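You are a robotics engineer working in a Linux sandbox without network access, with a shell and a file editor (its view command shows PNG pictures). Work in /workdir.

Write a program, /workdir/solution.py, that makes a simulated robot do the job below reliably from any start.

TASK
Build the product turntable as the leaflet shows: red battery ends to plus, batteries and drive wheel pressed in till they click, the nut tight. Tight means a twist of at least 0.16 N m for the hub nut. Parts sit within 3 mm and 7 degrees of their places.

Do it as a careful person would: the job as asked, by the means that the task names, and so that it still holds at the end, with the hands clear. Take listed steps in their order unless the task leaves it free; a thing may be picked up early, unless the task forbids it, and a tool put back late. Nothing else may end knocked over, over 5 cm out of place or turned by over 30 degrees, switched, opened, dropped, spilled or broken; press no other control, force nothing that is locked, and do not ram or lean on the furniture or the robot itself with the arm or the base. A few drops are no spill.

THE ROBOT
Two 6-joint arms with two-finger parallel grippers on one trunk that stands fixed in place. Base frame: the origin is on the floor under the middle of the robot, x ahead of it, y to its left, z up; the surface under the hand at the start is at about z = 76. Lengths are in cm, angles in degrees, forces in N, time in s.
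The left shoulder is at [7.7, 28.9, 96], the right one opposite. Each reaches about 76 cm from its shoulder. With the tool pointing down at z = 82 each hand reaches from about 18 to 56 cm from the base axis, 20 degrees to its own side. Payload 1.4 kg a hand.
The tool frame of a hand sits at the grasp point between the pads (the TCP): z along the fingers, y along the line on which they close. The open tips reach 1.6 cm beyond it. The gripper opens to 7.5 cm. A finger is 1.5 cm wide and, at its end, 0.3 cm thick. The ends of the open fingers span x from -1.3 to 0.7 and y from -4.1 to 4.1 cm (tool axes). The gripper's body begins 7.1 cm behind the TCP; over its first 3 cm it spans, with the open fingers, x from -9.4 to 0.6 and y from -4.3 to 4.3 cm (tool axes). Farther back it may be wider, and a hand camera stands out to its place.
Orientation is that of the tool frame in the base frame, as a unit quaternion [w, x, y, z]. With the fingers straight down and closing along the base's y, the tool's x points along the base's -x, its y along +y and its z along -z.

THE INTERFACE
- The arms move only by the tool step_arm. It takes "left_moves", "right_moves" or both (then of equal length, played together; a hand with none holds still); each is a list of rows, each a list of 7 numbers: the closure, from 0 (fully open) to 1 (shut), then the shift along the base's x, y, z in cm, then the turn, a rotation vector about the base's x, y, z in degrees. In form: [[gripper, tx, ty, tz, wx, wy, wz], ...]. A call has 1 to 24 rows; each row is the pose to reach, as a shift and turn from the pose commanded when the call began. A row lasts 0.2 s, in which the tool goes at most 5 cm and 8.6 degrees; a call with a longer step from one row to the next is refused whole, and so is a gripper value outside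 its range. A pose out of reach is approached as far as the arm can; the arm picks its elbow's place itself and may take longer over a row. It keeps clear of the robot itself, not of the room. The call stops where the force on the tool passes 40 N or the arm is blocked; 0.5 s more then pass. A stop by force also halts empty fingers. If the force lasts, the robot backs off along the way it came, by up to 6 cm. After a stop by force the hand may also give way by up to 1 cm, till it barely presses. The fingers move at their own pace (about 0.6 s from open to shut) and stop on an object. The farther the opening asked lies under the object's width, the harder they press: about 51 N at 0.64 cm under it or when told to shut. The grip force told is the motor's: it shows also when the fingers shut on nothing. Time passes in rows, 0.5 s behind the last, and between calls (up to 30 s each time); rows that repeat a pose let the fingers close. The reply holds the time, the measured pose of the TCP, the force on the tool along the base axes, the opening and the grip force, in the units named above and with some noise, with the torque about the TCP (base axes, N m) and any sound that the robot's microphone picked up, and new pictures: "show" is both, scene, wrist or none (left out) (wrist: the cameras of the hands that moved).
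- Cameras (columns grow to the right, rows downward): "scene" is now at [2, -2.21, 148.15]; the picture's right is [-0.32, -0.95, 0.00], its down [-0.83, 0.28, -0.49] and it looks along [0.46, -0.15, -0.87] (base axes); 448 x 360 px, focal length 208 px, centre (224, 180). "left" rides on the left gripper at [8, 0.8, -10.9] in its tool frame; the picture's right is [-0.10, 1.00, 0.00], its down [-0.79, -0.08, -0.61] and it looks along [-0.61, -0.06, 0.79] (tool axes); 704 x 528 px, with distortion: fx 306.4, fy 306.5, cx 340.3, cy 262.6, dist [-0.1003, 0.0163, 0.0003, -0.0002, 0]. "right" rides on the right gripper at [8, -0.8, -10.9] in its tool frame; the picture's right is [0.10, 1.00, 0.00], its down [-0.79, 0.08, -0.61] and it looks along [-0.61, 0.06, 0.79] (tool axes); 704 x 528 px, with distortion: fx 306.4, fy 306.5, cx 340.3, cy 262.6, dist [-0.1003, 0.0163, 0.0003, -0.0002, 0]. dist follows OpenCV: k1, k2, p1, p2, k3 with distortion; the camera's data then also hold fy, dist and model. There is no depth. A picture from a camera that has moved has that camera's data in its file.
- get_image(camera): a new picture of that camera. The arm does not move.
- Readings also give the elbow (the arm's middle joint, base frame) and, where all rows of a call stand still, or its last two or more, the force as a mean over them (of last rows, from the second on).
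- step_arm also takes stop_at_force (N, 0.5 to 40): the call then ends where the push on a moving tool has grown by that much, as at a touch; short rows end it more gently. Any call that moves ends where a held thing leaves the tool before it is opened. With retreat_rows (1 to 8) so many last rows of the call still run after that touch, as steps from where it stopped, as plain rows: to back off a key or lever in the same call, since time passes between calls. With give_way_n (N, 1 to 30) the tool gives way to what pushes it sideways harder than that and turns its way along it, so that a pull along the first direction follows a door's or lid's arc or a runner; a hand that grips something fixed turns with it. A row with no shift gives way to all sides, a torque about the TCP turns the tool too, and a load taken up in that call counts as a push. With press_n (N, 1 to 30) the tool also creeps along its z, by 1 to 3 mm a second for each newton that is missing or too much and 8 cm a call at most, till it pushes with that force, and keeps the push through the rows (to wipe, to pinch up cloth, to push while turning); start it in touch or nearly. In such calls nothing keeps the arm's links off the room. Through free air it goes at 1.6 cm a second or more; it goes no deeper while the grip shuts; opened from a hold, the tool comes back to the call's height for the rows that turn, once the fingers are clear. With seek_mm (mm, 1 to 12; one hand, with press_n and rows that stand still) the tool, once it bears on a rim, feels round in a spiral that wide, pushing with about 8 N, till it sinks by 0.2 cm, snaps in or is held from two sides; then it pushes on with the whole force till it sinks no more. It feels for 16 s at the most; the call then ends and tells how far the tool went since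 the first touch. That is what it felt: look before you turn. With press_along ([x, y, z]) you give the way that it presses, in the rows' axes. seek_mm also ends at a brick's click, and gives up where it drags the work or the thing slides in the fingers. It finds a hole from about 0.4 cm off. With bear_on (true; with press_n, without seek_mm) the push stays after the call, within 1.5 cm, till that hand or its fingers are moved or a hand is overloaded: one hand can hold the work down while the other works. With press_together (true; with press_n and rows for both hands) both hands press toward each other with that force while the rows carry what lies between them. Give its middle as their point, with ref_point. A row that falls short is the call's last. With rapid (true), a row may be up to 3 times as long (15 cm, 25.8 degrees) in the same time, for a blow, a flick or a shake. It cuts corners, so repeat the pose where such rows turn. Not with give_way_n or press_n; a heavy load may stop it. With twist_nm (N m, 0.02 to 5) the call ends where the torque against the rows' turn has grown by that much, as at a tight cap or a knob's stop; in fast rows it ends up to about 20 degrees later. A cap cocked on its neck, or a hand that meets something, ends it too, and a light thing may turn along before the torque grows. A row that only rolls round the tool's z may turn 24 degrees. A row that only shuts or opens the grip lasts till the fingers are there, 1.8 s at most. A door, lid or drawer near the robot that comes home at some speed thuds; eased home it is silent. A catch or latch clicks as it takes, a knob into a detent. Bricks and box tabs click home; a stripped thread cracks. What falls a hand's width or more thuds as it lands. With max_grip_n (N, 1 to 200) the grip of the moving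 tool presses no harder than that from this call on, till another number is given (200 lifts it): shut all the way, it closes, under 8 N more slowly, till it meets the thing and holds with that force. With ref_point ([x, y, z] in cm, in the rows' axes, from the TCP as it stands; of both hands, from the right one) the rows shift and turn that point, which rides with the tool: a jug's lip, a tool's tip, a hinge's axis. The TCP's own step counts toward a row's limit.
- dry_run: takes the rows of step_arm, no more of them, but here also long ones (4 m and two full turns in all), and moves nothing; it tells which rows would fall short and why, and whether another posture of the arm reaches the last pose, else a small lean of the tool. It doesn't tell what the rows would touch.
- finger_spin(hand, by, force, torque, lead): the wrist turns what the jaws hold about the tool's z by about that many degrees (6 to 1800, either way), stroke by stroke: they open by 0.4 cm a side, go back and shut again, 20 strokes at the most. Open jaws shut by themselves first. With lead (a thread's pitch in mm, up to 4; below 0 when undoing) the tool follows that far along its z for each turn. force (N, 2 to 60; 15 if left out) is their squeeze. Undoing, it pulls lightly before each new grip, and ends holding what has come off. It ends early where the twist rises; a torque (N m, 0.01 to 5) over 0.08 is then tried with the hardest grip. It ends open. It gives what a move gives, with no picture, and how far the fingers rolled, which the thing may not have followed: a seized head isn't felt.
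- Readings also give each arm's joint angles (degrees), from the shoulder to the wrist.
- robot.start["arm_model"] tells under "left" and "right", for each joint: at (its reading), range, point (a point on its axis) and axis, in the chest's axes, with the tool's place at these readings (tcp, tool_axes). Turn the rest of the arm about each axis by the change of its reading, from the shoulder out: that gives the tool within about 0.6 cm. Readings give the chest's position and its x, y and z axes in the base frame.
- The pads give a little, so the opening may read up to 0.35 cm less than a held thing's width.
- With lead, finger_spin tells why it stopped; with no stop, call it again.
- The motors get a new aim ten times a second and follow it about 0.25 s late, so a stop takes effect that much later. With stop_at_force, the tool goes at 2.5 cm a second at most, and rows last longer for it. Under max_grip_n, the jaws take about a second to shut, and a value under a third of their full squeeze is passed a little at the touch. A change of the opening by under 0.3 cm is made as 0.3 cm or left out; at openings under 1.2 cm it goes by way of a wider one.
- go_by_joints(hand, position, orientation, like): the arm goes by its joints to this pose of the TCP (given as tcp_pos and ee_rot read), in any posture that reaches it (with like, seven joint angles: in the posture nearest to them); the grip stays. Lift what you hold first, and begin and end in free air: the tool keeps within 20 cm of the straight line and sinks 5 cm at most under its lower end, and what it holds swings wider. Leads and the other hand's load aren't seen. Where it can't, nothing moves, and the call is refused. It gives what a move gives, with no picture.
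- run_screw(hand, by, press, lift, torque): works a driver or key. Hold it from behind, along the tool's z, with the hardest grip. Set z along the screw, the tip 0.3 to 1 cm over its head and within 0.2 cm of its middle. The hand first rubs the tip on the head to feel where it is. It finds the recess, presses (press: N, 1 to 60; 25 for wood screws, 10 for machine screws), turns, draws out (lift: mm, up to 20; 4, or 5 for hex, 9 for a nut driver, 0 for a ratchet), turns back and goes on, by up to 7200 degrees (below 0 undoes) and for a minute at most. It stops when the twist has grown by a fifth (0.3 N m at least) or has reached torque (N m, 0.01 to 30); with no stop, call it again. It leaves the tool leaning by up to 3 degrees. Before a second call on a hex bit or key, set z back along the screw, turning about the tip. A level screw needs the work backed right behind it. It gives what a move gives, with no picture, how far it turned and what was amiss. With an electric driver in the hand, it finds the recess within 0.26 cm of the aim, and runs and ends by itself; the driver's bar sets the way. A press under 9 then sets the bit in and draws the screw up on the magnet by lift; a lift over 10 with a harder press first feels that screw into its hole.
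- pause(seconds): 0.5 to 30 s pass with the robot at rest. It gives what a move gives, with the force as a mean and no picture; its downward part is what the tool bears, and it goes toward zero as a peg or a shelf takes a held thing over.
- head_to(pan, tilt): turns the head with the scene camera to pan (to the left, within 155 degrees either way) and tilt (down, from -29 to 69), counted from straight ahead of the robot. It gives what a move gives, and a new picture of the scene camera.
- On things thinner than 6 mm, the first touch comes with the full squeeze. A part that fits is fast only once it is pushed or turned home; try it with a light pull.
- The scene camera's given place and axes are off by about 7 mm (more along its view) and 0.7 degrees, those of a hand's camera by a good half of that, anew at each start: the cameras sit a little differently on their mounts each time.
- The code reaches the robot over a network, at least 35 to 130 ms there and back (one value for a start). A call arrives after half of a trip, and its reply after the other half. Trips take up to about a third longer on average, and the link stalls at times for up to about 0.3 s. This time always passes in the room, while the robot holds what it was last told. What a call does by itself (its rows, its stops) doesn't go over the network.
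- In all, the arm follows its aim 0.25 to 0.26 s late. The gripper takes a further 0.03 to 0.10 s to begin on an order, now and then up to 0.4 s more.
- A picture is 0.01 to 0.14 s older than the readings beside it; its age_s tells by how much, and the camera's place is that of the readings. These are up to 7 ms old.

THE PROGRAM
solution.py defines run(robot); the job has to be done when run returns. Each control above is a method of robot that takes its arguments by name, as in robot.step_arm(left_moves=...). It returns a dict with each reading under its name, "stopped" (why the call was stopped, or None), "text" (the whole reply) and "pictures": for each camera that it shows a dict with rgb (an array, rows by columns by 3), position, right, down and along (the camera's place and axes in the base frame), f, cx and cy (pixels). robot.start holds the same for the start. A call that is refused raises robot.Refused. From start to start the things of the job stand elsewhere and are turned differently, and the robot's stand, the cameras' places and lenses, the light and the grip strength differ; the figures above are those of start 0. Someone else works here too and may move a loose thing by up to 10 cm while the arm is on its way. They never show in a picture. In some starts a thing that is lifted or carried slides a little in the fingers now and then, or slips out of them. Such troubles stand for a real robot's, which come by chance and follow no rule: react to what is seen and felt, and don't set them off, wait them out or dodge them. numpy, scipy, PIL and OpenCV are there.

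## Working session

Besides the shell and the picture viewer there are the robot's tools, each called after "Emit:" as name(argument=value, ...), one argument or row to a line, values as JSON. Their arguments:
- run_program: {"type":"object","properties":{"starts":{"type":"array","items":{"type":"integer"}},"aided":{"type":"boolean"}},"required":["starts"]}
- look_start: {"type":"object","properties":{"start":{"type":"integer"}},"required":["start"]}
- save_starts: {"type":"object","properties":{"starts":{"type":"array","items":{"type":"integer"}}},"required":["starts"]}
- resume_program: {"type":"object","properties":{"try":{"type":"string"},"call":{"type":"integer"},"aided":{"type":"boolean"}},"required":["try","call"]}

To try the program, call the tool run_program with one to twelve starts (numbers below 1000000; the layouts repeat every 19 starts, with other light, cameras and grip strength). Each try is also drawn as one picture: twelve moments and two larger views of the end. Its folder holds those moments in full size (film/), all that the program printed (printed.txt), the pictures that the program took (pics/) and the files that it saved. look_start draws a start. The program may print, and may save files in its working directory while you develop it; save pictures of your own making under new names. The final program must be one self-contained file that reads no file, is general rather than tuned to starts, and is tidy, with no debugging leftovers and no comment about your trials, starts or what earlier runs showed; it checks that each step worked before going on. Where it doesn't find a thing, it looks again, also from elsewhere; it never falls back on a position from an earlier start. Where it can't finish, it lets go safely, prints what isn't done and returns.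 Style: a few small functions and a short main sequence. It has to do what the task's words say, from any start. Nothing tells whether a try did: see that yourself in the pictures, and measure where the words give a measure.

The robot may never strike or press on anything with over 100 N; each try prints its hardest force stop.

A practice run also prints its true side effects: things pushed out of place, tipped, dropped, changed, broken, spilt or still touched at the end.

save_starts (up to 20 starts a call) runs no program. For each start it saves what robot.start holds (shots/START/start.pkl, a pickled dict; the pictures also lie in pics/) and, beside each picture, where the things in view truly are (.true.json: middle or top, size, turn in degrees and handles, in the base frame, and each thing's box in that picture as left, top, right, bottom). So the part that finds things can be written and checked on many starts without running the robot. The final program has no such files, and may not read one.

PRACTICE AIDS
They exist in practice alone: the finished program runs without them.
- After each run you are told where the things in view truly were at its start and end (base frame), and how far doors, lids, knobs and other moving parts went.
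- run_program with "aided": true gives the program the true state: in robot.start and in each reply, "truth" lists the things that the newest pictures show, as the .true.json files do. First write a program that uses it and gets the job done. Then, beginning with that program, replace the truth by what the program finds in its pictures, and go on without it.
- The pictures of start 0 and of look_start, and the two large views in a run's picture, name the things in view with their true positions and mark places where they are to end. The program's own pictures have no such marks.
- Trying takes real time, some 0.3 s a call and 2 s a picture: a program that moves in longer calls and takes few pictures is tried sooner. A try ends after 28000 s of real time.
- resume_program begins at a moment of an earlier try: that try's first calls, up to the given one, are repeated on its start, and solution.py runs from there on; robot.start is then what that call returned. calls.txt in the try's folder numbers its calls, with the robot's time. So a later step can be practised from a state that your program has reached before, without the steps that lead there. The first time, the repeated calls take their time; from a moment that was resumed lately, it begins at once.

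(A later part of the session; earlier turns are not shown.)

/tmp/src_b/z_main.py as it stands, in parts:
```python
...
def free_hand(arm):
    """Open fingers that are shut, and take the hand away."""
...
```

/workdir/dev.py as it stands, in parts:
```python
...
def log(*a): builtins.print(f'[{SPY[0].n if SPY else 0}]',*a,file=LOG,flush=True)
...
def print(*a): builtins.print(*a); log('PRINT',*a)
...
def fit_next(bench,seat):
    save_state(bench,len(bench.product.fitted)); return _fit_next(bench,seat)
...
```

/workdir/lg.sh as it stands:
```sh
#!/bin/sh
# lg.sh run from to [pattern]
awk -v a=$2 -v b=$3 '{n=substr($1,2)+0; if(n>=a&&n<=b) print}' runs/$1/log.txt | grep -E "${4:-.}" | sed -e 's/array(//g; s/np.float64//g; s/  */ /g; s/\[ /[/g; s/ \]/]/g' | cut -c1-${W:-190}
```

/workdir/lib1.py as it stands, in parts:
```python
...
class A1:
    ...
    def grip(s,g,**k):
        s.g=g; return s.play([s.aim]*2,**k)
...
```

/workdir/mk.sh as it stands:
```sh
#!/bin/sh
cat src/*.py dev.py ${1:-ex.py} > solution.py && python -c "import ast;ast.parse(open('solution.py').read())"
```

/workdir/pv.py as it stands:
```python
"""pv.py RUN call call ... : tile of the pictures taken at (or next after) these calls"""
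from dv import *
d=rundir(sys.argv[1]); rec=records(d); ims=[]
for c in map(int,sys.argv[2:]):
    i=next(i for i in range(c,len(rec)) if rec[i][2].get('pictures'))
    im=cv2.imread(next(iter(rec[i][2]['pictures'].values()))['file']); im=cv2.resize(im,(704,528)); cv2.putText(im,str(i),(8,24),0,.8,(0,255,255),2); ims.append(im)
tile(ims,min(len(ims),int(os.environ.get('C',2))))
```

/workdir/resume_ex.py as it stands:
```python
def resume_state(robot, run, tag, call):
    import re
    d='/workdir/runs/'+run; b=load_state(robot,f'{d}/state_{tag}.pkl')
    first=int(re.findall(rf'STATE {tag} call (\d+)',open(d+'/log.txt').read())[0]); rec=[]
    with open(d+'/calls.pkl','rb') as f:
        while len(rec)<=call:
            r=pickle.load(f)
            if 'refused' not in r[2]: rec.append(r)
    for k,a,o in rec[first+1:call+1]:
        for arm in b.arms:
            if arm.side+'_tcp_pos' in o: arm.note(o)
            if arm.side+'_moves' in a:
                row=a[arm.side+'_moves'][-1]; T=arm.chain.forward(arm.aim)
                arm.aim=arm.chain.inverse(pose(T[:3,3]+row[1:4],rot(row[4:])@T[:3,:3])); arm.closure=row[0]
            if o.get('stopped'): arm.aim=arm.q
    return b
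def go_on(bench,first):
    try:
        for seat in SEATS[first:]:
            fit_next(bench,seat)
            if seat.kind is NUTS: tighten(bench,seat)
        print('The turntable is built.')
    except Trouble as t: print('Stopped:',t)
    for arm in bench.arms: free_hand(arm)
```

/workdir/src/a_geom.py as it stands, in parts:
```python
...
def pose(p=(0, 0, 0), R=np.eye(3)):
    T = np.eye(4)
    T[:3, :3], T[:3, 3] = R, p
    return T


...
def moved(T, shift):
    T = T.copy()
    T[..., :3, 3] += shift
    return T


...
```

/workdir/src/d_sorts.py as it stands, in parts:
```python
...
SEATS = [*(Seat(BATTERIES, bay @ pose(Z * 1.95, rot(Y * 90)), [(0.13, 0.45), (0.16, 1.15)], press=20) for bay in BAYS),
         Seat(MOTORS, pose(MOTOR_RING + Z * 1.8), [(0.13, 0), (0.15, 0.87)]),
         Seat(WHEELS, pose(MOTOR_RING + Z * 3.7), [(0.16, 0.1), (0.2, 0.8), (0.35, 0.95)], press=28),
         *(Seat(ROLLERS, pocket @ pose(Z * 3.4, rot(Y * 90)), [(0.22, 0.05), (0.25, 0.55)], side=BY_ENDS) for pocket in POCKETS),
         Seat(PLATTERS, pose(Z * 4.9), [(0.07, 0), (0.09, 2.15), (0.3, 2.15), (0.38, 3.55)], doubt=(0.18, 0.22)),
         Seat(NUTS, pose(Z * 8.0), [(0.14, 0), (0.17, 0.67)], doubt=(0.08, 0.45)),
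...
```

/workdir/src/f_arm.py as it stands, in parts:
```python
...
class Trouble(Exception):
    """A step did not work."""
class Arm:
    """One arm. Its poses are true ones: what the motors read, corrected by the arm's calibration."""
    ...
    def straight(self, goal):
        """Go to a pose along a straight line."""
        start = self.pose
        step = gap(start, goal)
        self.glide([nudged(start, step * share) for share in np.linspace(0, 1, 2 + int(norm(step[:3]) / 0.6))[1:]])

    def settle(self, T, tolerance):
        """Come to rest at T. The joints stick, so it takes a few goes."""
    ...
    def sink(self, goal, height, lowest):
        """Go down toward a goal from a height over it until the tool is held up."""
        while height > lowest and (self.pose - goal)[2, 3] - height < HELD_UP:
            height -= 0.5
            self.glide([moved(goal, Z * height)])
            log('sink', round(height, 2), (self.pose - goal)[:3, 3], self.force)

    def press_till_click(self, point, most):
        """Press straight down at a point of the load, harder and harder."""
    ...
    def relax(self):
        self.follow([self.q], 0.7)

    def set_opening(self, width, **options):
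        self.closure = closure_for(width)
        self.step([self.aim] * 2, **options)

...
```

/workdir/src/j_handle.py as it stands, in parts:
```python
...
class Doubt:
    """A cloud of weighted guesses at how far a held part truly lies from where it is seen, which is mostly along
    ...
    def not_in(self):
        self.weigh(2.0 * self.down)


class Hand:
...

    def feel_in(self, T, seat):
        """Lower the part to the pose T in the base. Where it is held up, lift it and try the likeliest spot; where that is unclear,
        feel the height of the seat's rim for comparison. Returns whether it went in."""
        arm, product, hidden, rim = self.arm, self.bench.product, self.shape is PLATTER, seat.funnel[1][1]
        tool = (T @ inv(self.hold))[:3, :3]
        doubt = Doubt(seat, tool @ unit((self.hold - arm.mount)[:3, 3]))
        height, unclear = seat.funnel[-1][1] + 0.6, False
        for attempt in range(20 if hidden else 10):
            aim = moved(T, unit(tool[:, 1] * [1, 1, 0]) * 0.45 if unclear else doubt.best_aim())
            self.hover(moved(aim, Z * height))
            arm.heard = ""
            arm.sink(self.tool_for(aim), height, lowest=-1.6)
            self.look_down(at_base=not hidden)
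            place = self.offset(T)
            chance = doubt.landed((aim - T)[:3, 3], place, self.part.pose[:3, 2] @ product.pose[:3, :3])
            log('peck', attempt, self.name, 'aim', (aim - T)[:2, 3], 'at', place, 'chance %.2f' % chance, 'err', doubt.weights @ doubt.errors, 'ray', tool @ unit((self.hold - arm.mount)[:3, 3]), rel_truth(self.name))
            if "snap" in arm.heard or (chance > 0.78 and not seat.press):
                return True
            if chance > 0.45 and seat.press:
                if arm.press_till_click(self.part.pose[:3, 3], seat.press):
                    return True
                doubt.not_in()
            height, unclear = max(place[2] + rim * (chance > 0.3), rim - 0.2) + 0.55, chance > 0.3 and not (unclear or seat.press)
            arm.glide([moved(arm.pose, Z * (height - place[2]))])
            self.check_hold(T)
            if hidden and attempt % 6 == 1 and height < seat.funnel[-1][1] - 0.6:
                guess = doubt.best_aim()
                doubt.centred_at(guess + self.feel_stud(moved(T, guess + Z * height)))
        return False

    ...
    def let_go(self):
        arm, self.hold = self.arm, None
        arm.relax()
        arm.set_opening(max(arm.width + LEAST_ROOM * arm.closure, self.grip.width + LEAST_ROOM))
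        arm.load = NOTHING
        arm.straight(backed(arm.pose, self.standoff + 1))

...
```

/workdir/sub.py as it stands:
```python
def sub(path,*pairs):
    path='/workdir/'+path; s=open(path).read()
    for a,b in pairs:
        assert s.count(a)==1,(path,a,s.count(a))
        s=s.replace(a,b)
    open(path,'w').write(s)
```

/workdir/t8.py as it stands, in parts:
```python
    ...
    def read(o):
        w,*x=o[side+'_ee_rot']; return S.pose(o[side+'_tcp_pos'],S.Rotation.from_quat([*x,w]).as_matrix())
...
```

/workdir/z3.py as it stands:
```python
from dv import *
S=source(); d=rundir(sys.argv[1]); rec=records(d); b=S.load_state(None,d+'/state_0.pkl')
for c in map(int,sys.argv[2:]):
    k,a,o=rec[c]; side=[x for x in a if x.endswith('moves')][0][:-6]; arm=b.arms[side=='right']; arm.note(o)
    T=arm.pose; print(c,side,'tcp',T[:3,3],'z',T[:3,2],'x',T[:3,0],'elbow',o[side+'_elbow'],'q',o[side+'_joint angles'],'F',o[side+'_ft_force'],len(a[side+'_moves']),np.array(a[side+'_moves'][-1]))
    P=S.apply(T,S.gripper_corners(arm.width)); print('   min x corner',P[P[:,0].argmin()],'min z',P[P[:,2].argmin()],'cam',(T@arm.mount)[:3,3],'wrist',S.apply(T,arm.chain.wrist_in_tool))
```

```bash
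cd /workdir && W=170 ./lg.sh 048_start162 0 1200 "plan|PRINT|STATE|peck" | cut -c1-170
```

```text
[28] STATE 0 call 28 cpu 73 wall 459
[33] plan battery to 0 left grip 26 take 1.7 end 9.0 total 10.7 direct 10.7 [55.99 4.41 78.7] [0.06 -1. 0.]
[57] peck 0 battery aim [-0. -0.] at [-0.07 0.02 0.34] chance 0.97 err [0.05 -0.01 0.12] ray [-0.3 0.07 -0.95] [([-1.26, 2.77, 2.3]), 2)]
[78] peck 1 battery aim [-0.03 -0.] at [-0.07 0.03 0.33] chance 0.85 err [0.09 -0.01 0.21] ray [-0.3 0.07 -0.95] [([-1.27, 2.72, 2.3]), 1)]
[98] peck 2 battery aim [-0.08 0.] at [-0.07 0.02 0.38] chance 0.47 err [0.17 -0.02 0.46] ray [-0.3 0.07 -0.95] [([-1.18, 2.66, 2.4]), 1)]
[119] peck 3 battery aim [-0.27 0.03] at [-0.07 -0.01 0.41] chance 0.13 err [0.24 -0.03 0.67] ray [-0.3 0.07 -0.95] [([-1.19, 2.72, 2.4]), 2)]
[134] peck 4 battery aim [-0.32 0.1] at [-0.07 0.04 0.34] chance 0.13 err [0.26 -0.03 0.67] ray [-0.3 0.07 -0.95] [([-1.19, 2.72, 2.4]), 1)]
[156] peck 5 battery aim [-0.35 0.07] at [-0.24 0.08 1.04] chance 0.00 err [0.09 -0.01 0.21] ray [-0.3 0.07 -0.95] [([-1.39, 2.75, 3.]), 2)]
[172] peck 6 battery aim [-0.11 0.] at [-0.07 0.01 0.35] chance 0.83 err [0.09 -0. 0.21] ray [-0.3 0.07 -0.95] [([-1.19, 2.72, 2.4]), 1)]
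[202] peck 7 battery aim [-0.12 0.] at [-0.07 0. 0.39] chance 0.42 err [0.21 -0. 0.48] ray [-0.3 0.07 -0.95] [([-1.19, 2.72, 2.4]), 1)]
[242] peck 8 battery aim [-0.12 -0.] at [-0.07 0. 0.45] chance 0.37 err [0.23 -0. 0.5] ray [-0.3 0.07 -0.95] [([-1.2 , 2.62, 2.5]), 2)]
[265] peck 9 battery aim [-0.39 0.05] at [-0.36 0.17 1.04] chance 0.00 err [0.06 -0. 0.11] ray [-0.3 0.07 -0.95] [([-1.47, 2.87, 3.]), 2)]
[268] PRINT Trying again: the battery is held askew.
[286] plan battery to 0 left grip 105 take 3.2 end 15.1 total 18.3 direct 18.3 [55.39 5.33 78.72] [0.16 -0.99 0.]
[298] PRINT Trying again: the battery isn't held as it should be.
[308] plan battery to 0 left grip 47 take 5.7 end 18.0 total 23.8 direct 23.8 [55.46 5.42 78.75] [0.16 -0.99 0.]
[335] peck 0 battery aim [0.03 -0.01] at [0.27 0.24 1.01] chance 0.00 err [0.13 -0.01 -0.08] ray [0.95 -0.07 -0.31] [([-0.55, 2.92, 2.8]), 10)]
[344] peck 1 battery aim [-0.17 -0.06] at [-0.36 0. 0.64] chance 0.99 err [0.29 -0.02 -0.13] ray [0.95 -0.07 -0.31] [([-1.19, 2.72, 2.4]), 3)]
[351] STATE 1 call 351 cpu 150 wall 1063
[368] plan battery to 23 left grip 85 take 17.0 end 2.7 total 31.0 direct inf [45.36 -8.55 77.5] [0.5 -0.87 0.]
[394] plan battery to 0 right grip 17 take 0.3 end 4.9 total 5.1 direct 5.1 [49.96 3.96 78.79] [0.15 -0.99 0.]
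[419] peck 0 battery aim [-0.01 0.] at [0.14 0.03 0.64] chance 0.79 err [-0.03 -0. -0.02] ray [-0.7 0.06 -0.71] [([-1.19, 2.72, 2.]), 2), ([-1.24, -2.74, 2.4]), 98)]
[424] STATE 2 call 424 cpu 174 wall 1194
[430] plan motor to 2 left grip 26 take 1.5 end 4.7 total 15.9 direct inf [46.56 -8.55 78.21] [0.34 0. 0.94]
[455] plan motor to 0 right grip 5 take 0.6 end 1.8 total 2.4 direct 2.4 [53.69 -1.73 78.9] [-0. -0.01 1.]
[480] peck 0 motor aim [-0.01 0.] at [0.01 0.01 -0.01] chance 0.97 err [-0.01 -0.01 0.04] ray [0.17 0.05 -0.98] [([5.87, -0.02, 2.5]), 1)]
[484] STATE 3 call 484 cpu 188 wall 1300
[489] plan drive wheel to 0 left grip 7 take 0.7 end 1.7 total 2.3 direct 2.3 [53.54 -2.22 80.37] [-0. -0. 1.]
[512] peck 0 drive wheel aim [-0. -0.] at [0.03 0.06 -0.16] chance 0.98 err [-0.01 0. 0.2] ray [-0.01 -0.2 -0.98] [([5.98, 0.06, 3.8]), 2)]
[518] STATE 4 call 518 cpu 191 wall 1356
[523] plan roller to 2 left grip 3 take 0.2 end 0.9 total 22.0 direct inf [46.56 -8.55 77.8] [0.87 0.5 0.]
[547] plan roller to 0 right grip 0 take 0.0 end 14.9 total 14.9 direct 14.9 [58.77 1.67 80.42] [-0.95 0.33 -0.01]
[569] peck 0 roller aim [0.01 0.01] at [-0.21 0.14 -0.01] chance 0.99 err [0.09 -0.05 0.04] ray [-0.89 0.39 -0.24] [([2.87, 5.32, 3.4]), 86, 63)]
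[573] STATE 5 call 573 cpu 210 wall 1453
[579] plan roller to 10 left grip 13 take 2.5 end 3.1 total 17.1 direct inf [46.56 -8.55 78.01] [0. 0.94 0.34]
[607] plan roller to 0 left grip 1 take 1.4 end 2.8 total 4.2 direct 4.2 [52. 9.7 80.31] [-0.15 0.99 0.]
[632] peck 0 roller aim [0. -0.] at [0.08 0.24 -0.2] chance 0.98 err [-0.03 -0.16 0.17] ray [0.08 0.77 -0.63] [([-5.98, -0.06, 3.4]), 146, 1), ([2.87, 5.32, 3.4]), 90, 62
[636] STATE 6 call 636 cpu 223 wall 1546
[641] plan roller to 32 left grip 6 take 4.7 end 1.3 total 17.5 direct inf [46.56 -8.55 78.01] [-0.81 -0.47 0.34]
[667] plan roller to 0 left grip 1 take 1.4 end 2.7 total 4.2 direct 4.2 [48. -0.07 80.28] [0.8 0.6 -0.]
[690] peck 0 roller aim [0.02 0.02] at [0.23 0.12 -0.21] chance 0.99 err [-0.15 -0.07 0.17] ray [0.71 0.29 -0.64] [([2.71, -5.29, 3.4]), 146, 118), ([-6.07, 0.05, 3.4]), 
[694] STATE 7 call 694 cpu 236 wall 1636
[699] plan platter to 0 right grip 0 take 1.3 end 4.9 total 6.1 direct 6.1 [52.99 3.55 81.84] [-0. 0. 1.]
[735] peck 0 platter aim [-0.02 0.04] at [-0.05 0.18 1.95] chance 0.00 err [0.07 -0.1 0.14] ray [-0.72 0.51 -0.47] [([-0.28, 0.15, 7.]), 0)]
[749] peck 1 platter aim [-0.08 0.05] at [-0.13 0.12 1.94] chance 0.00 err [0.09 -0.1 0.18] ray [-0.72 0.51 -0.47] [([-0.3 , 0.05, 7.]), 0)]
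[776] peck 2 platter aim [0.16 0.13] at [0.18 0.05 -0.19] chance 1.00 err [-0.16 -0.1 0.18] ray [-0.72 0.51 -0.47] [([0. , 0. , 4.9]), 0)]
[780] STATE 8 call 780 cpu 245 wall 1753
[785] plan hub nut to 0 left grip 8 take 0.6 end 1.3 total 2.0 direct 2.0 [52.93 3.63 84.95] [0. -0.01 1.]
[813] peck 0 hub nut aim [-0. -0.01] at [-0.08 0.09 0.25] chance 0.47 err [0. 0.04 0.1] ray [0.06 -0.33 -0.94] [([0., 0., 8.]), 0)]
[823] peck 1 hub nut aim [0.41 0.17] at [0.34 0.07 0.85] chance 0.00 err [0.04 -0.07 -0.18] ray [0.06 -0.33 -0.94] [([0.4 , -0.06, 8.6]), 0)]
[837] peck 2 hub nut aim [0. 0.08] at [-0.06 0.1 0.24] chance 0.96 err [0.04 -0.07 -0.19] ray [0.06 -0.33 -0.94] [([0., 0., 8.]), 0)]
[841] STATE nut call 841 cpu 255 wall 1848
[1112] PRINT The hub nut twists back with 0.29 N m more than it did running free, after 6.0 turns.
[1116] STATE 9 call 1116 cpu 264 wall 2271
[1121] plan plinth to 2 right grip 3 take 4.1 end 1.0 total 14.6 direct 18.7 [46.56 -9.75 79.74] [0.34 0. 0.94]
[1145] plan plinth to 0 right grip 11 take 1.0 end 2.4 total 3.4 direct 3.4 [52.94 3.65 84.03] [-0.01 -0. 1.]
[1176] peck 0 plinth aim [0.01 0.] at [-0.12 0.06 -0.01] chance 0.98 err [0.04 -0.02 0.02] ray [0.08 0.05 -1.] [([0., 0., 7.]), 1)]
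[1180] PRINT The turntable is built.
```

```bash
cd /workdir && W=200 ./lg.sh 048_start162 40 100 | grep -v -E "readings|inspect|base|settled"; python3 z3.py 048_start162 56 58 59 60 61 | cut -c1-300; python3 pv.py 048_start162 57 78
```

```text
[42] at part [-0.04 0. 0.08 -0.15 0.02 0.01] [1.6 -4.8 -2.5]
[43] width 1.28 1.4
[45] hold 0.7 [-0. -0.02 0.01 0.07 0.08 0.] [-0.55 -0.02 1.39]
[48] hold 0.74 [0.03 -0. 0.01 0.02 0.39 -0.] [-0.52 -0.03 1.37]
[51] hold 0.88 [0.05 0. -0. -0.04 -0.83 -0.] [-0.53 -0.03 1.34]
[51] miss [-0.11 -0.02 -0.02] [0.31 0.84 0.22] [([-1.22, 2.69, 3.7]), 3)]
[52] sink 1.25 [-0.11 0.13 1.32] [5.6 -0.4 -0.4]
[53] sink 0.75 [0.03 0.01 1.05] [-1.9 0.9 0.2]
[54] sink 0.25 [-0.04 0.01 0.55] [1. 0.6 2.6]
[55] sink -0.25 [-0.02 0. 0.35] [-8.3 3.5 2.6]
[56] sink -0.75 [-0.05 -0.01 0.33] [1.6 0.2 6.]
[57] hold 0.83 [0.02 0. 0.01 -0. -0.26 -0.] [-0.54 -0.03 1.36]
[57] peck 0 battery aim [-0. -0.] at [-0.07 0.02 0.34] chance 0.97 err [0.05 -0.01 0.12] ray [-0.3 0.07 -0.95] [([-1.26, 2.77, 2.3]), 2)]
[58] press 8 [-5.1 0.8 10.2] [0.32 -0.04 0.] [-0.21 0.13 0. -0.27 -0.52 -0.22] 
[59] press 12 [-0.2 -0.6 15.4] [0.49 0.09 0.] [-0.39 0.08 0.01 -0.22 -0.67 -0.46] 
[60] press 16 [2.2 -1.9 19.5] [0.75 0.28 -0.03] [-0.38 0.25 0.08 -0.79 -0.93 -0.48] 
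[61] press 20 [1.5 -0.8 22.5] [0.87 0.24 -0.11] [-0.5 0.54 0.3 -1.26 -1.26 -0.56] 
[65] hold 0.84 [0.04 0. 0.01 -0. 0.07 -0.] [-0.53 -0.03 1.35]
[65] miss [0.15 0.08 -0.9] [1.11 0.62 -1.67] [([-0.97, 2.69, 3.1]), 3)]
[70] hold 0.88 [0.04 -0. 0.01 -0. -0.15 0.] [-0.54 -0.03 1.35]
[70] miss [-0. -0.14 -0.14] [0.3 0.42 -0.03] [([-1.09, 2.5 , 3.9]), 2)]
[72] sink 1.54 [0.02 -0.01 1.63] [-2.3 1.2 0.8]
[73] sink 1.04 [-0.07 0.02 0.89] [6.6 -1.9 0.5]
[74] sink 0.54 [-0.09 0.08 0.51] [-5.5 2.2 0.6]
[75] sink 0.04 [-0.07 -0.08 0.45] [3.7 0.1 2.]
[76] sink -0.46 [-0.01 0.02 0.29] [0.1 1.2 3.4]
[77] sink -0.96 [-0.04 -0.06 0.25] [0. 2.2 6.7]
[78] hold 0.84 [0.03 0.01 0.01 -0.01 -0.2 0.] [-0.54 -0.03 1.35]
[78] peck 1 battery aim [-0.03 -0.] at [-0.07 0.03 0.33] chance 0.85 err [0.09 -0.01 0.21] ray [-0.3 0.07 -0.95] [([-1.27, 2.72, 2.3]), 1)]
[79] press 8 [-2.1 0.6 10.6] [0.42 0.13 -0.05] [-0.17 0.09 -0.06 -0.12 -0.5 -0.11] 
[80] press 12 [-2. 1.1 14.3] [0.51 0.11 -0.01] [-0.33 0.17 -0.02 -0.43 -0.68 -0.17] 
[81] press 16 [-1.2 0.3 18.3] [0.48 0.06 -0.03] [-0.33 0.27 0.03 -0.49 -0.77 -0.26] 
[82] press 20 [2. -0.9 22.8] [0.73 0.24 0.03] [-0.64 0.41 0.17 -1.15 -1.23 -0.62] 
[86] hold 0.85 [0.05 -0. 0.02 0.01 0.23 -0.] [-0.53 -0.03 1.34]
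[86] miss [0.22 0.17 -0.53] [0.95 0. -1.61] [([-0.96, 2.84, 3.5]), 2)]
[91] hold 0.87 [0.03 0. 0.01 0. -0.06 -0.] [-0.54 -0.03 1.35]
[91] miss [-0.01 -0.04 -0.] [0.16 0.13 -0.82] [([-1.18, 2.66, 4.]), 2)]
[92] sink 1.53 [-0.11 0. 1.66] [-1.1 1. 1.1]
[93] sink 1.03 [-0.14 0.07 0.97] [0.8 0.8 1.5]
[94] sink 0.53 [-0.08 0.02 0.47] [1.1 -0.1 2.3]
[95] sink 0.03 [-0.08 0.02 0.38] [1.4 0.9 3.2]
[96] sink -0.47 [-0.02 0.15 0.3] [-0.1 0.4 3.3]
[97] sink -0.97 [-0.1 -0.03 0.24] [-4.4 2.5 6.2]
[98] hold 0.83 [0.04 0.01 0.01 -0.01 -0.23 0.] [-0.54 -0.03 1.34]
[98] peck 2 battery aim [-0.08 0.] at [-0.07 0.02 0.38] chance 0.47 err [0.17 -0.02 0.46] ray [-0.3 0.07 -0.95] [([-1.18, 2.66, 2.4]), 1)]
[99] press 8 [-1.4 0.4 9.7] [0.2 -0.01 0.] [-0.14 0.05 -0.06 -0.02 -0.26 -0.25] 
[100] press 12 [-3.3 -0.3 14.4] [0.41 0.08 0.08] [-0.28 0.16 0.01 -0.32 -0.6 -0.31] 
56 left tcp [55.96  4.14 80.71] z [ 0.03 -0.36 -0.93] x [ 0.05 -0.93  0.36] elbow [30.9, 22.0, 106.71] q [17.9, 66.2, 0.0, 49.8, 59.2, 69.3, 112.4] F [1.6, 0.2, 6.0] 1 [ 1.   -0.14  0.05 -0.63  0.06  0.28  0.01]
   min x corner [50.1  20.71 97.7 ] min z [55.08  4.13 78.7 ] cam [55.04  0.22 93.22] wrist [55.28 14.28 94.6 ]
58 left tcp [55.81  4.33 80.33] z [ 0.02 -0.36 -0.93] x [ 0.05 -0.93  0.36] elbow [30.9, 22.0, 106.71] q [17.8, 66.2, 0.0, 50.3, 59.1, 69.7, 112.4] F [-5.1, 0.8, 10.2] 7 [ 1.   -2.57  1.87 -3.4   5.77  5.99 -0.08]
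   min x corner [50.03 20.74 97.5 ] min z [54.93  4.34 78.33] cam [54.98  0.3  92.81] wrist [55.21 14.34 94.31]
59 left tcp [55.86  4.5  80.26] z [ 0.02 -0.35 -0.94] x [ 0.06 -0.93  0.35] elbow [30.87, 21.99, 106.62] q [17.7, 66.3, 0.0, 50.2, 59.2, 69.9, 112.3] F [-0.2, -0.6, 15.4] 4 [ 1.   -1.26  0.91 -1.88  2.78  2.67 -0.18]
   min x corner [50.02 20.83 97.47] min z [54.97  4.5  78.26] cam [55.05  0.42 92.73] wrist [55.22 14.47 94.27]
60 left tcp [55.69  4.45 80.19] z [ 0.01 -0.35 -0.94] x [ 0.06 -0.94  0.35] elbow [31.0, 22.0, 106.51] q [17.8, 66.5, 0.0, 49.8, 59.9, 69.9, 112.3] F [2.2, -1.9, 19.5] 4 [ 1.   -1.34  0.94 -1.78  2.77  2.68 -0.29]
   min x corner [50.07 20.74 97.53] min z [56.56  4.57 78.19] cam [54.99  0.33 92.65] wrist [55.22 14.37 94.25]
61 left tcp [55.4   4.47 79.94] z [ 0.   -0.34 -0.94] x [ 0.06 -0.94  0.34] elbow [30.99, 21.88, 106.52] q [17.9, 66.6, 0.0, 50.0, 60.3, 70.1, 112.4] F [1.5, -0.8, 22.5] 4 [ 1.   -1.41  0.97 -1.66  2.75  2.68 -0.39]
   min x corner [49.96 20.67 97.41] min z [56.25  4.6  77.93] cam [54.8   0.28 92.38] wrist [55.07 14.31 94.05]
```

View /workdir/v/a.png

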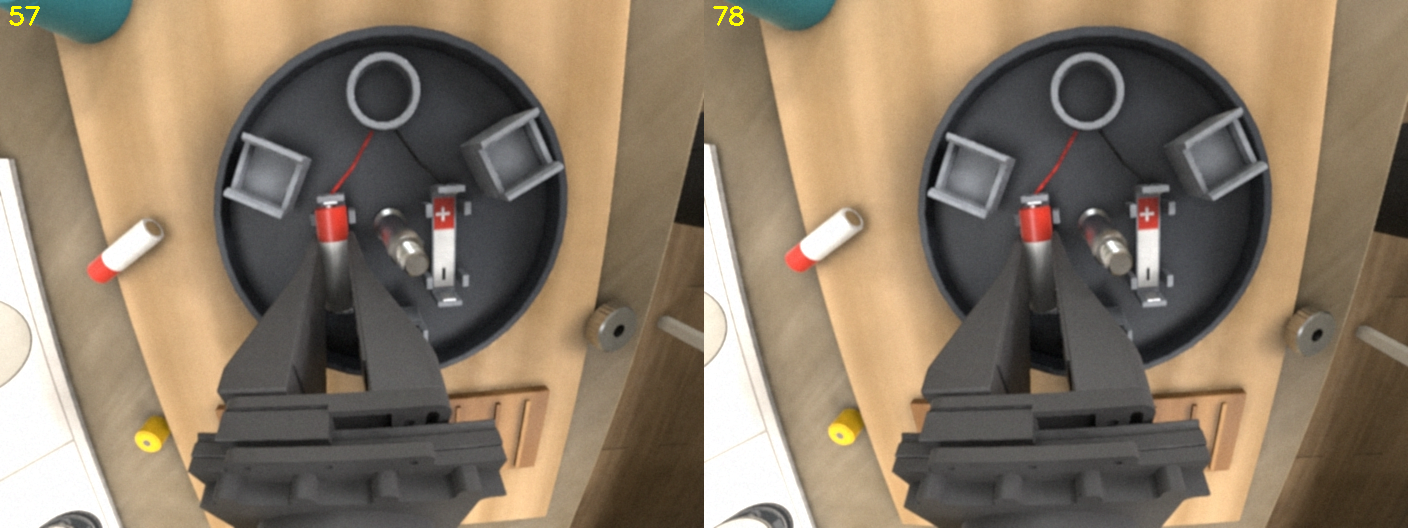

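```bash
cd /workdir && grep -H "plan battery to 0" runs/0{34,36,37,39,46,48}_*/log.txt | sed 's/runs.//; s/log.txt//' | awk '{ if ($12+0>5.2) print}' | cut -c1-140; cat t30.py | head -40
```

```text
034_start59/:[119] plan battery to 0 left grip 48 take 1.7 end 7.4 total 9.0 direct 9.0 [37.32 -2.93 78.69] [-0.01 -1.   -0.  ]
034_start65/:[100] plan battery to 0 right grip 11 take 5.3 end 6.9 total 12.3 direct 12.3 [41.78 -5.97 78.69] [-0.01 -1.   -0.01]
034_start70/:[32] plan battery to 0 left grip 48 take 1.2 end 7.8 total 9.0 direct 9.0 [48.2  -0.37 78.59] [-0. -1.  0.]
034_start70/:[114] plan battery to 0 left grip 48 take 2.2 end 8.1 total 10.3 direct 10.3 [48.14 -0.29 78.61] [ 0. -1. -0.]
036_start77/:[115] plan battery to 0 left grip 23 take -0.2 end 5.7 total 5.5 direct 5.5 [ 27.21 -10.2   78.76] [0.24 0.97 0.01]
036_start77/:[135] plan battery to 0 right grip 60 take 3.1 end 6.9 total 10.0 direct 10.0 [ 27.24 -10.14  78.75] [0.24 0.97 0.01]
036_start77/:[287] plan battery to 0 right grip 60 take 6.5 end 8.3 total 14.8 direct 14.8 [ 27.15 -10.08  78.81] [0.25 0.97 0.01]
036_start80/:[57] plan battery to 0 left grip 26 take 0.7 end 9.1 total 9.8 direct 9.8 [53.47  3.1  78.66] [-0.01 -1.    0.  ]
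036_start82/:[32] plan battery to 0 right grip 60 take 0.1 end 6.8 total 7.0 direct 7.0 [47.66  0.44 78.67] [ 0.1 -1.   0. ]
036_start86/:[33] plan battery to 0 left grip 26 take 2.1 end 8.9 total 11.0 direct 11.0 [56.07  4.43 78.76] [ 0.06 -1.    0.  ]
036_start93/:[32] plan battery to 0 right grip 21 take 0.0 end 9.3 total 9.4 direct 9.4 [53.99 -5.79 78.6 ] [-0. -1.  0.]
036_start94/:[31] plan battery to 0 right grip 59 take 0.6 end 5.9 total 6.5 direct 6.5 [ 43.73 -11.75  78.56] [-0.03 -1.    0.  ]
037_start105/:[33] plan battery to 0 left grip 21 take 0.8 end 7.3 total 8.1 direct 8.1 [56.14  4.68 78.75] [ 0.06 -1.    0.  ]
037_start105/:[66] plan battery to 0 left grip 21 take 2.2 end 7.7 total 9.9 direct 9.9 [56.28  4.7  78.72] [ 0.07 -1.    0.  ]
037_start105/:[99] plan battery to 0 left grip 21 take 2.5 end 7.6 total 10.1 direct 10.1 [56.29  4.7  78.78] [ 0.07 -1.    0.01]
037_start105/:[134] plan battery to 0 left grip 26 take 3.3 end 11.9 total 15.2 direct 15.2 [56.28  4.72 78.76] [ 0.07 -1.    0.  ]
037_start105/:[216] plan battery to 0 left grip 103 take 4.0 end 17.3 total 21.3 direct 21.3 [55.9   5.04 78.73] [ 0.11 -0.99  0.01]
037_start105/:[236] plan battery to 0 left grip 105 take 3.5 end 14.5 total 17.9 direct 17.9 [56.01  5.16 78.81] [ 0.12 -0.99  0.  ]
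037_start105/:[256] plan battery to 0 left grip 47 take 4.2 end 17.2 total 21.4 direct 21.4 [55.99  5.13 78.81] [ 0.12 -0.99  0.  ]
037_start112/:[31] plan battery to 0 right grip 21 take 0.0 end 9.3 total 9.4 direct 9.4 [53.83 -6.07 78.64] [-0.01 -1.    0.  ]
037_start112/:[70] plan battery to 0 left grip 51 take 2.3 end 5.3 total 7.7 direct 7.7 [48.57 -6.14 78.74] [-0.01 -1.   -0.  ]
037_start113/:[31] plan battery to 0 right grip 57 take 0.5 end 5.5 total 6.0 direct 6.0 [ 43.57 -11.96  78.63] [-0.03 -1.    0.  ]
037_start99/:[57] plan battery to 0 left grip 26 take 2.1 end 9.3 total 11.4 direct 11.4 [53.25  3.   78.63] [-0.01 -1.    0.  ]
039_start116/:[33] plan battery to 0 left grip 48 take 1.5 end 7.9 total 9.4 direct 9.4 [42.82 -3.36 78.67] [-0.02 -1.    0.  ]
039_start118/:[92] plan battery to 0 left grip 26 take 1.0 end 9.2 total 10.3 direct 10.3 [53.29  3.1  78.67] [-0.01 -1.    0.  ]
039_start120/:[33] plan battery to 0 left grip 48 take 3.0 end 7.3 total 10.3 direct 10.3 [47.8   0.53 78.66] [ 0.1 -1.   0. ]
039_start124/:[33] plan battery to 0 left grip 26 take 2.1 end 8.9 total 11.0 direct 11.0 [55.92  4.44 78.71] [ 0.06 -1.    0.  ]
039_start132/:[31] plan battery to 0 right grip 57 take 0.8 end 5.5 total 6.3 direct 6.3 [ 43.65 -11.86  78.61] [-0.03 -1.    0.  ]
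046_start127/:[34] plan battery to 0 left grip 48 take 2.5 end 8.1 total 10.5 direct 10.5 [48.   -0.28 78.65] [-0. -1.  0.]
046_start128/:[71] plan battery to 0 right grip 11 take 7.5 end 7.7 total 15.2 direct 15.2 [37.42 -8.3  78.57] [ 0.01 -1.   -0.01]
046_start131/:[31] plan battery to 0 right grip 21 take 0.0 end 9.3 total 9.4 direct 9.4 [53.82 -6.15 78.67] [-0.01 -1.    0.  ]
046_start137/:[57] plan battery to 0 left grip 26 take 2.5 end 9.2 total 11.7 direct 11.7 [53.43  3.26 78.64] [-0.01 -1.    0.  ]
046_start137/:[125] plan battery to 0 right grip 15 take 0.1 end 5.5 total 5.6 direct 5.6 [47.83  3.1  78.49] [-0.01 -1.   -0.01]
046_start143/:[33] plan battery to 0 left grip 21 take 0.8 end 7.3 total 8.2 direct 8.2 [56.21  4.5  78.79] [ 0.06 -1.    0.  ]
048_start154/:[34] plan battery to 0 left grip 48 take 1.6 end 7.3 total 8.9 direct 8.9 [42.92 -3.27 78.56] [-0.01 -1.    0.  ]
048_start156/:[56] plan battery to 0 left grip 26 take 0.9 end 9.3 total 10.2 direct 10.2 [53.39  2.93 78.58] [-0.01 -1.    0.  ]
048_start158/:[32] plan battery to 0 right grip 60 take 2.7 end 6.9 total 9.7 direct 9.7 [47.7   0.45 78.65] [ 0.1  -0.99  0.  ]
048_start160/:[103] plan battery to 0 right grip 15 take 0.9 end 6.0 total 6.9 direct 6.9 [47.27 -6.25 78.73] [-0.01 -1.   -0.  ]
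048_start160/:[169] plan battery to 0 right grip 11 take 6.0 end 7.9 total 13.9 direct 13.9 [41.93 -6.23 78.73] [-0.01 -1.   -0.  ]
048_start162/:[33] plan battery to 0 left grip 26 take 1.7 end 9.0 total 10.7 direct 10.7 [55.99  4.41 78.7 ] [ 0.06 -1.    0.  ]
048_start162/:[286] plan battery to 0 left grip 105 take 3.2 end 15.1 total 18.3 direct 18.3 [55.39  5.33 78.72] [ 0.16 -0.99  0.  ]
048_start162/:[308] plan battery to 0 left grip 47 take 5.7 end 18.0 total 23.8 direct 23.8 [55.46  5.42 78.75] [ 0.16 -0.99  0.  ]
# planner on the surveyed states of run 030
from dv import *
import time
S=source(); Z=S.Z
S.log=lambda *a: msgs.append(a)
for s in sys.argv[1:]:
    b=S.load_state(None,sorted(glob.glob(f'runs/03[2468]_start{s}/state_0.pkl'))[-1]); out=[]; t0=time.time()
    for seat in S.SEATS:
        for k in range(4):
            part=S.easiest_part(b,seat.kind,0); msgs=[]
            try: c=S.plan(b,part,seat,0)
            except S.Trouble as e: out.append(seat.kind.name[:3]+':FAIL'); b.loose.remove(part); break
            m=msgs[-1]; w=m[7].split()
            if not c.to_seat or float(w[1])+float(w[3])>3: out.append(f"{seat.kind.name[:3]}{'' if c.to_seat else '>'}:{m[4][0]}{m[6]}({w[1]}+{w[3]})@{S.angle((c.start@c.grip.T)[:3,2],-Z):.0f}/{S.angle((c.end@c.grip.T)[:3,2],-Z):.0f}")
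            if c.to_seat: b.loose.remove(part); b.product.fitted.append((part.shape,S.inv(b.product.pose)@c.end)); break
            a=c.end[:3,2]; a=Z if a[2]>.7 else S.unit(a*[1,1,0]); part.pose=S.along([*c.end[:2,3],76.8+part.shape.resting_height(a)],a)
        if seat.kind is S.NUTS:
            arm,st=S.longest_stroke(b); out.append(f'turn:{arm.side[0]}{len(st)*10-10}@{S.angle(st[0][:3,2],-Z):.0f}')
    print(s,int(s)%19,' '.join(out),'%.0fs'%(time.time()-t0),flush=True)
```

```bash
cd /workdir && cat > t63.py <<'E'
import glob,re
tot=0
for d in sorted(glob.glob('runs/03[4679]_*')+glob.glob('runs/04[68]_*')):
    L=open(d+'/log.txt').read().split('\n'); grip=''
    for i,l in enumerate(L):
        m=re.search(r'plan (battery|drive wheel) to 0 (\w+ grip \d+) take \S+ end (\S+)',l)
        if m: grip=m[2]+' end '+m[3]
        m=re.match(r'\[(\d+)\] peck (\d+) (battery|drive wheel).* at (\[[^\]]*\]) chance (\S+) .*ray \[[^\]]*\] (.*)',l)
        if m and float(m[5])>0.45:
            tot+=1; P=[]
            for k in L[i+1:i+14]:
                if ' press ' in k: P.append(k)
                elif '>>' not in k: break
            if P and 'snap' not in P[-1]: print(d[5:],m[1],m[2],m[3],grip,re.sub(r' +',' ',m[4]),m[5],re.sub(r'array| +',' ',m[6])[:70],'M',re.findall(r'\[[^\]]*\]',P[-1])[2])
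print(tot)
E
python3 t63.py
```

```text
036_start77 159 0 battery right grip 60 end 6.9 [-0.17 0.06 0.73] 0.56 [( ([-1.48, 2.84, 2.9 ]), 11)] M [-0.05 -0.01  0.05]
036_start77 181 1 battery right grip 60 end 6.9 [ 0.05 -0.1 0.32] 0.96 [( ([-1.33, 2.67, 2.7 ]), 15)] M [ 0.02 -0.02  0.04]
036_start77 202 2 battery right grip 60 end 6.9 [-0.09 -0.06 0.26] 0.98 [( ([-1.65, 2.7 , 2.7 ]), 16)] M [-0.03  0.01  0.06]
036_start77 223 3 battery right grip 60 end 6.9 [ 0.11 -0.07 0.36] 0.98 [( ([-1.65, 2.7 , 2.7 ]), 14)] M [-0.35  0.16  0.09]
036_start77 311 0 battery right grip 60 end 8.3 [-0.13 -0.06 0.39] 0.93 [( ([-1.43, 2.65, 2.7 ]), 13)] M [-0.05 -0.03 -0.01]
036_start77 334 1 battery right grip 60 end 8.3 [ 0.13 -0.08 0.26] 0.85 [( ([-1.33, 2.65, 2.6 ]), 15)] M [ 0.   -0.05  0.03]
036_start77 354 2 battery right grip 60 end 8.3 [ 0.15 -0.08 0.23] 0.80 [( ([-1.45, 2.72, 2.7 ]), 16)] M [-0.01  0.01  0.07]
036_start77 374 3 battery right grip 60 end 8.3 [ 0.04 -0.03 0.26] 0.79 [( ([-1.74, 2.64, 2.6 ]), 17)] M [-0.32  0.18  0.06]
037_start105 160 0 battery left grip 26 end 11.9 [-0.07 0.04 0.37] 0.96 [( ([-1.12, 2.68, 2.4 ]), 5)] M [ 0.85  0.26 -0.09]
037_start105 179 1 battery left grip 26 end 11.9 [-0.06 0.01 0.3 ] 0.82 [( ([-1.27, 2.72, 2.4 ]), 4)] M [ 0.89  0.35 -0.1 ]
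039_start114 90 0 battery right grip 21 end 3.5 [ 0.15 -0.09 0.72] 0.55 [( ([-1.25, 2.68, 2. ]), 10), ( ([-0.85, -2.82, 2.8 ]), 7)] M [ 0.1  -0.07  0.04]
039_start124 262 0 drive wheel left grip 8 end 2.7 [-0. 0.08 -0.01] 0.97 [( ([ 6.01, -0.02, 3.9 ]), 9)] M [-0.05  0.1  -0.01]
048_start162 57 0 battery left grip 26 end 9.0 [-0.07 0.02 0.34] 0.97 [( ([-1.26, 2.77, 2.3 ]), 2)] M [ 0.87  0.24 -0.11]
048_start162 78 1 battery left grip 26 end 9.0 [-0.07 0.03 0.33] 0.85 [( ([-1.27, 2.72, 2.3 ]), 1)] M [0.73 0.24 0.03]
048_start162 98 2 battery left grip 26 end 9.0 [-0.07 0.02 0.38] 0.47 [( ([-1.18, 2.66, 2.4 ]), 1)] M [ 0.64  0.14 -0.03]
048_start162 172 6 battery left grip 26 end 9.0 [-0.07 0.01 0.35] 0.83 [( ([-1.19, 2.72, 2.4 ]), 1)] M [0.59 0.09 0.03]
202
```

```bash
cd /workdir && python3 - <<'E'
from sub import sub
sub('src/j_handle.py',
('''    def feel_in(self, T, seat):
''','''    def press_from_above(self, most):
        """Let go of the part and press on its top till it clicks. Up there the fingertips clear more of what is around it."""
        arm, point = self.arm, self.part.pose[:3, 3]
        on_top = moved(arm.pose, (self.part.pose @ self.grip.side)[:3, 2])
        self.let_go()
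        arm.set_opening(self.grip.width / 2)
        arm.straight(moved(on_top, Z))
        arm.settle(moved(on_top, Z), 0.12)
        arm.sink(on_top, 1, lowest=-1.6)
        if not arm.press_till_click(point, most):
            raise Trouble(f"the {self.name} doesn't click")

    def feel_in(self, T, seat):
'''),
('''        height, unclear = seat.funnel[-1][1] + 0.6, False
''','''        height, unclear, vain_presses = seat.funnel[-1][1] + 0.6, False, 0
'''),
('''                doubt.not_in()
''','''                vain_presses += chance > 0.75
                if vain_presses == 2:
                    self.press_from_above(seat.press)
                    return True
                doubt.not_in()
'''))
E
cp resume_ex.py ex.py; cat >> ex.py <<'E'
_ptc=Arm.press_till_click
def ptc(self,point,most):
    if self.closure==1:
        log('skipped press'); self.relax(); return False
    return _ptc(self,point,most)
Arm.press_till_click=ptc
Doubt.not_in=lambda self:None
def _run(robot):
    import re
    s=int(os.getcwd().split('start')[-1]); b=resume_state(robot,f'048_start{s}',0,int(re.findall(r'STATE 0 call (\d+)',open(f'/workdir/runs/048_start{s}/log.txt').read())[0]))
    try:
        for seat in SEATS[:4 if s in (154,) else 2]: fit_next(b,seat)
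    except Trouble as t: print('Stopped',t)
    for arm in b.arms: free_hand(arm)
E
./mk.sh; grep -H "STATE 0" runs/048_*/log.txt | cut -c6-60
```

```text
048_start152/log.txt:[28] STATE 0 call 28 cpu 80 wall 4
048_start153/log.txt:[28] STATE 0 call 28 cpu 71 wall 4
048_start154/log.txt:[28] STATE 0 call 28 cpu 72 wall 4
048_start155/log.txt:[28] STATE 0 call 28 cpu 72 wall 4
048_start156/log.txt:[28] STATE 0 call 28 cpu 74 wall 4
048_start157/log.txt:[28] STATE 0 call 28 cpu 76 wall 4
048_start158/log.txt:[27] STATE 0 call 27 cpu 74 wall 4
048_start159/log.txt:[28] STATE 0 call 28 cpu 72 wall 4
048_start160/log.txt:[28] STATE 0 call 28 cpu 73 wall 4
048_start161/log.txt:[28] STATE 0 call 28 cpu 72 wall 4
048_start162/log.txt:[28] STATE 0 call 28 cpu 73 wall 4
048_start163/log.txt:[28] STATE 0 call 28 cpu 74 wall 4
```

Emit:
resume_program(
  try="048_start162",
  call=28,
  aided=true,
)

```text
start 162: the program ran to its end; ended at 578 s after 178 calls; force stops 0; side effects: none; picture: runs/049_start162/film.png
truly, at the start (base frame, cm): turntable base middle [51.8, 2.8, 80.7], turned -86.0 degrees; roller middle [68.7, 18.1, 76.9], turned 80.0 degrees; roller middle [51.3, 13.2, 77.7], turned -17.0 degrees; roller middle [55.6, 24.4, 77.8], turned -50.0 degrees; motor middle [46.3, 31.5, 77.2], turned 2.0 degrees; platter middle [46.5, -23.6, 78.2], turned -43.0 degrees; plinth middle [66.7, -9.6, 78.9], turned -8.0 degrees; battery middle [38.5, 2.2, 77.3], turned 19.0 degrees; battery middle [66.6, 4.0, 77.5], turned 31.0 degrees; drive wheel middle [50.8, 25.9, 77.3], turned -86.0 degrees; hub nut middle [37.9, 9.3, 76.9], turned 70.0 degrees; ribbed parts board middle [51.9, 17.8, 77.2], turned -86.0 degrees; birch work board middle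 [54.0, 0.7, 76.4], turned -86.0 degrees
truly, at the end (base frame, cm): turntable base middle [51.9, 2.7, 80.7], turned -87.0 degrees; roller middle [68.7, 18.1, 76.9], turned 80.0 degrees; roller middle [51.3, 13.2, 77.7], turned -17.0 degrees; roller middle [55.6, 24.4, 77.8], turned -50.0 degrees; platter middle [46.4, -23.6, 78.2], turned -43.0 degrees; plinth middle [66.7, -9.6, 78.9], turned -8.0 degrees; battery middle [54.5, 4.1, 78.7], turned -86.0 degrees; battery middle [72.2, 1.1, 76.7], turned 52.0 degrees; drive wheel middle [50.8, 25.9, 77.3], turned -86.0 degrees; hub nut middle [37.9, 9.3, 76.9], turned 70.0 degrees; ribbed parts board middle [51.9, 17.8, 77.2], turned -86.0 degrees; mobile phone middle [65.3, -60.5, 108.4], turned -112.0 degrees
truly, parts that move: right mouse button slides from 0 (shut) to 1 (open) mm: -0 at the start, -0 to -0 on the way, -0 at the end; ear plug case lid turns from 0 (shut) to 170 (open) degrees: 26 at the start, 26 to 26 on the way, 26 at the end
Trying again: the battery isn't held as it should be.
Trying again: no arm can take the battery to its place.
Trying again: no arm can take the battery to its place.
Trying again: no arm can take the battery to its place.
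Trying again: no arm can take the battery to its place.
Trying again: no arm can take the battery to its place.
Trying again: no arm can take the battery to its place.
Trying again: no arm can take the battery to its place.
Trying again: no arm can take the battery to its place.
Trying again: no arm can take the battery to its place.
Trying again: no arm can take the battery to its place.
Trying again: no arm can take the battery to its place.
Trying again: no arm can take the battery to its place.
Trying again: no arm can take the battery to its place.
Stopped the battery could not be fitted
```

Emit:
resume_program(
  try="048_start154",
  call=28,
  aided=true,
)

```text
start 154: the program ran to its end; ended at 397 s after 205 calls; force stops 0; side effects: none; picture: runs/050_start154/film.png
truly, at the start (base frame, cm): turntable base middle [40.5, -4.4, 80.7], turned -90.0 degrees; roller middle [46.6, 17.3, 77.8], turned 163.0 degrees; roller middle [39.1, 7.6, 78.6], turned -1.0 degrees; roller middle [37.6, 11.2, 78.4], turned -88.0 degrees; motor middle [28.4, -4.0, 78.4], turned 11.0 degrees; platter middle [38.0, -29.4, 78.2], turned 12.0 degrees; plinth middle [58.7, -17.7, 78.6], turned 13.0 degrees; battery middle [51.6, 12.0, 78.3], turned 162.0 degrees; battery middle [56.0, -0.6, 77.5], turned -51.0 degrees; drive wheel middle [41.2, 18.7, 77.3], turned -90.0 degrees; hub nut middle [27.1, 8.4, 77.1], turned -14.0 degrees; ribbed parts board middle [41.7, 10.6, 77.2], turned -90.0 degrees; birch work board middle [42.5, -6.7, 76.4], turned -90.0 degrees
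truly, at the end (base frame, cm): turntable base middle [40.5, -4.5, 80.7], turned -90.0 degrees; roller middle [46.6, 17.3, 77.8], turned 163.0 degrees; roller middle [39.2, 7.6, 78.6], turned -1.0 degrees; roller middle [37.6, 11.2, 78.4], turned -88.0 degrees; motor middle [40.6, -10.5, 79.2], turned -52.0 degrees; platter middle [38.0, -29.4, 78.2], turned 12.0 degrees; plinth middle [58.8, -17.7, 78.6], turned 13.0 degrees; battery middle [37.9, -3.3, 78.7], turned -90.0 degrees; battery middle [43.2, -3.3, 78.8], turned -90.0 degrees; drive wheel middle [40.6, -10.5, 80.5], turned 180.0 degrees; hub nut middle [27.1, 8.4, 77.1], turned -14.0 degrees; demonstration ear block middle [56.5, 48.4, 78.1], turned -90.0 degrees; table tripod middle [60.1, -57.8, 94.2], turned -90.0 degrees; mobile phone middle [55.3, -65.5, 108.4], turned -112.0 degrees; ribbed parts board middle [41.7, 10.6, 77.2], turned -90.0 degrees
truly, parts that move: camera swivel arm turns from -90 (shut) to 90 (open) degrees: -0 at the start, -0 to -0 on the way, -0 at the end; right mouse button slides from 0 (shut) to 1 (open) mm: -0 at the start, -0 to -0 on the way, -0 at the end; ear plug case lid turns from 0 (shut) to 170 (open) degrees: 26 at the start, 26 to 26 on the way, 26 at the end; camera head turns from -45 (shut) to 45 (open) degrees: -0 at the start, -0 to -0 on the way, -0 at the end
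```

Emit:
resume_program(
  try="048_start158",
  call=27,
  aided=true,
)

```text
start 158: the program ran to its end; ended at 294 s after 145 calls; force stops 0; side effects: none; picture: runs/051_start158/film.png
truly, at the start (base frame, cm): turntable base middle [45.4, -1.7, 80.7], turned -85.0 degrees; roller middle [45.7, 11.0, 78.5], turned 68.0 degrees; roller middle [49.3, 13.1, 78.6], turned -113.0 degrees; motor middle [59.1, 18.4, 78.4], turned -172.0 degrees; platter middle [43.4, -26.8, 78.2], turned 97.0 degrees; plinth middle [60.5, -13.7, 78.9], turned 132.0 degrees; battery middle [34.6, -7.3, 77.5], turned 88.0 degrees; battery middle [47.3, -12.9, 77.5], turned -3.0 degrees; drive wheel middle [43.9, 21.4, 77.3], turned -85.0 degrees; hub nut middle [58.2, 24.8, 77.5], turned -24.0 degrees; birch work board middle [47.5, -3.8, 76.4], turned -85.0 degrees; ribbed parts board middle [45.1, 13.3, 77.2], turned -85.0 degrees; demonstration ear block middle [61.5, 48.4, 78.1], turned -90.0 degrees
truly, at the end (base frame, cm): turntable base middle [45.4, -1.8, 80.7], turned -85.0 degrees; roller middle [60.4, 12.0, 77.8], turned -47.0 degrees; roller middle [45.7, 11.0, 78.4], turned 71.0 degrees; roller middle [49.3, 13.0, 78.6], turned -113.0 degrees; motor middle [59.1, 18.4, 78.4], turned -172.0 degrees; platter middle [43.4, -26.8, 78.2], turned 97.0 degrees; plinth middle [60.5, -13.7, 78.9], turned 132.0 degrees; battery middle [42.6, -0.8, 78.7], turned -86.0 degrees; battery middle [48.0, -0.3, 78.7], turned -85.0 degrees; drive wheel middle [43.9, 21.4, 77.3], turned -85.0 degrees; hub nut middle [58.2, 24.8, 77.5], turned -24.0 degrees; demonstration ear block middle [61.5, 48.4, 78.1], turned -90.0 degrees; mobile phone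 middle [60.3, -65.5, 108.4], turned -112.0 degrees; ribbed parts board middle [45.1, 13.3, 77.2], turned -85.0 degrees; table tripod middle [65.1, -57.8, 94.2], turned -90.0 degrees; pocket camera middle [65.0, -60.1, 109.4], turned -112.0 degrees
truly, parts that move: camera swivel arm turns from -90 (shut) to 90 (open) degrees: -0 at the start, -0 to -0 on the way, -0 at the end; right mouse button slides from 0 (shut) to 1 (open) mm: -0 at the start, -0 to -0 on the way, -0 at the end; mouse wheel turns from 0 (shut) to 360 (open) degrees: -0 at the start, -0 to -0 on the way, -0 at the end
```

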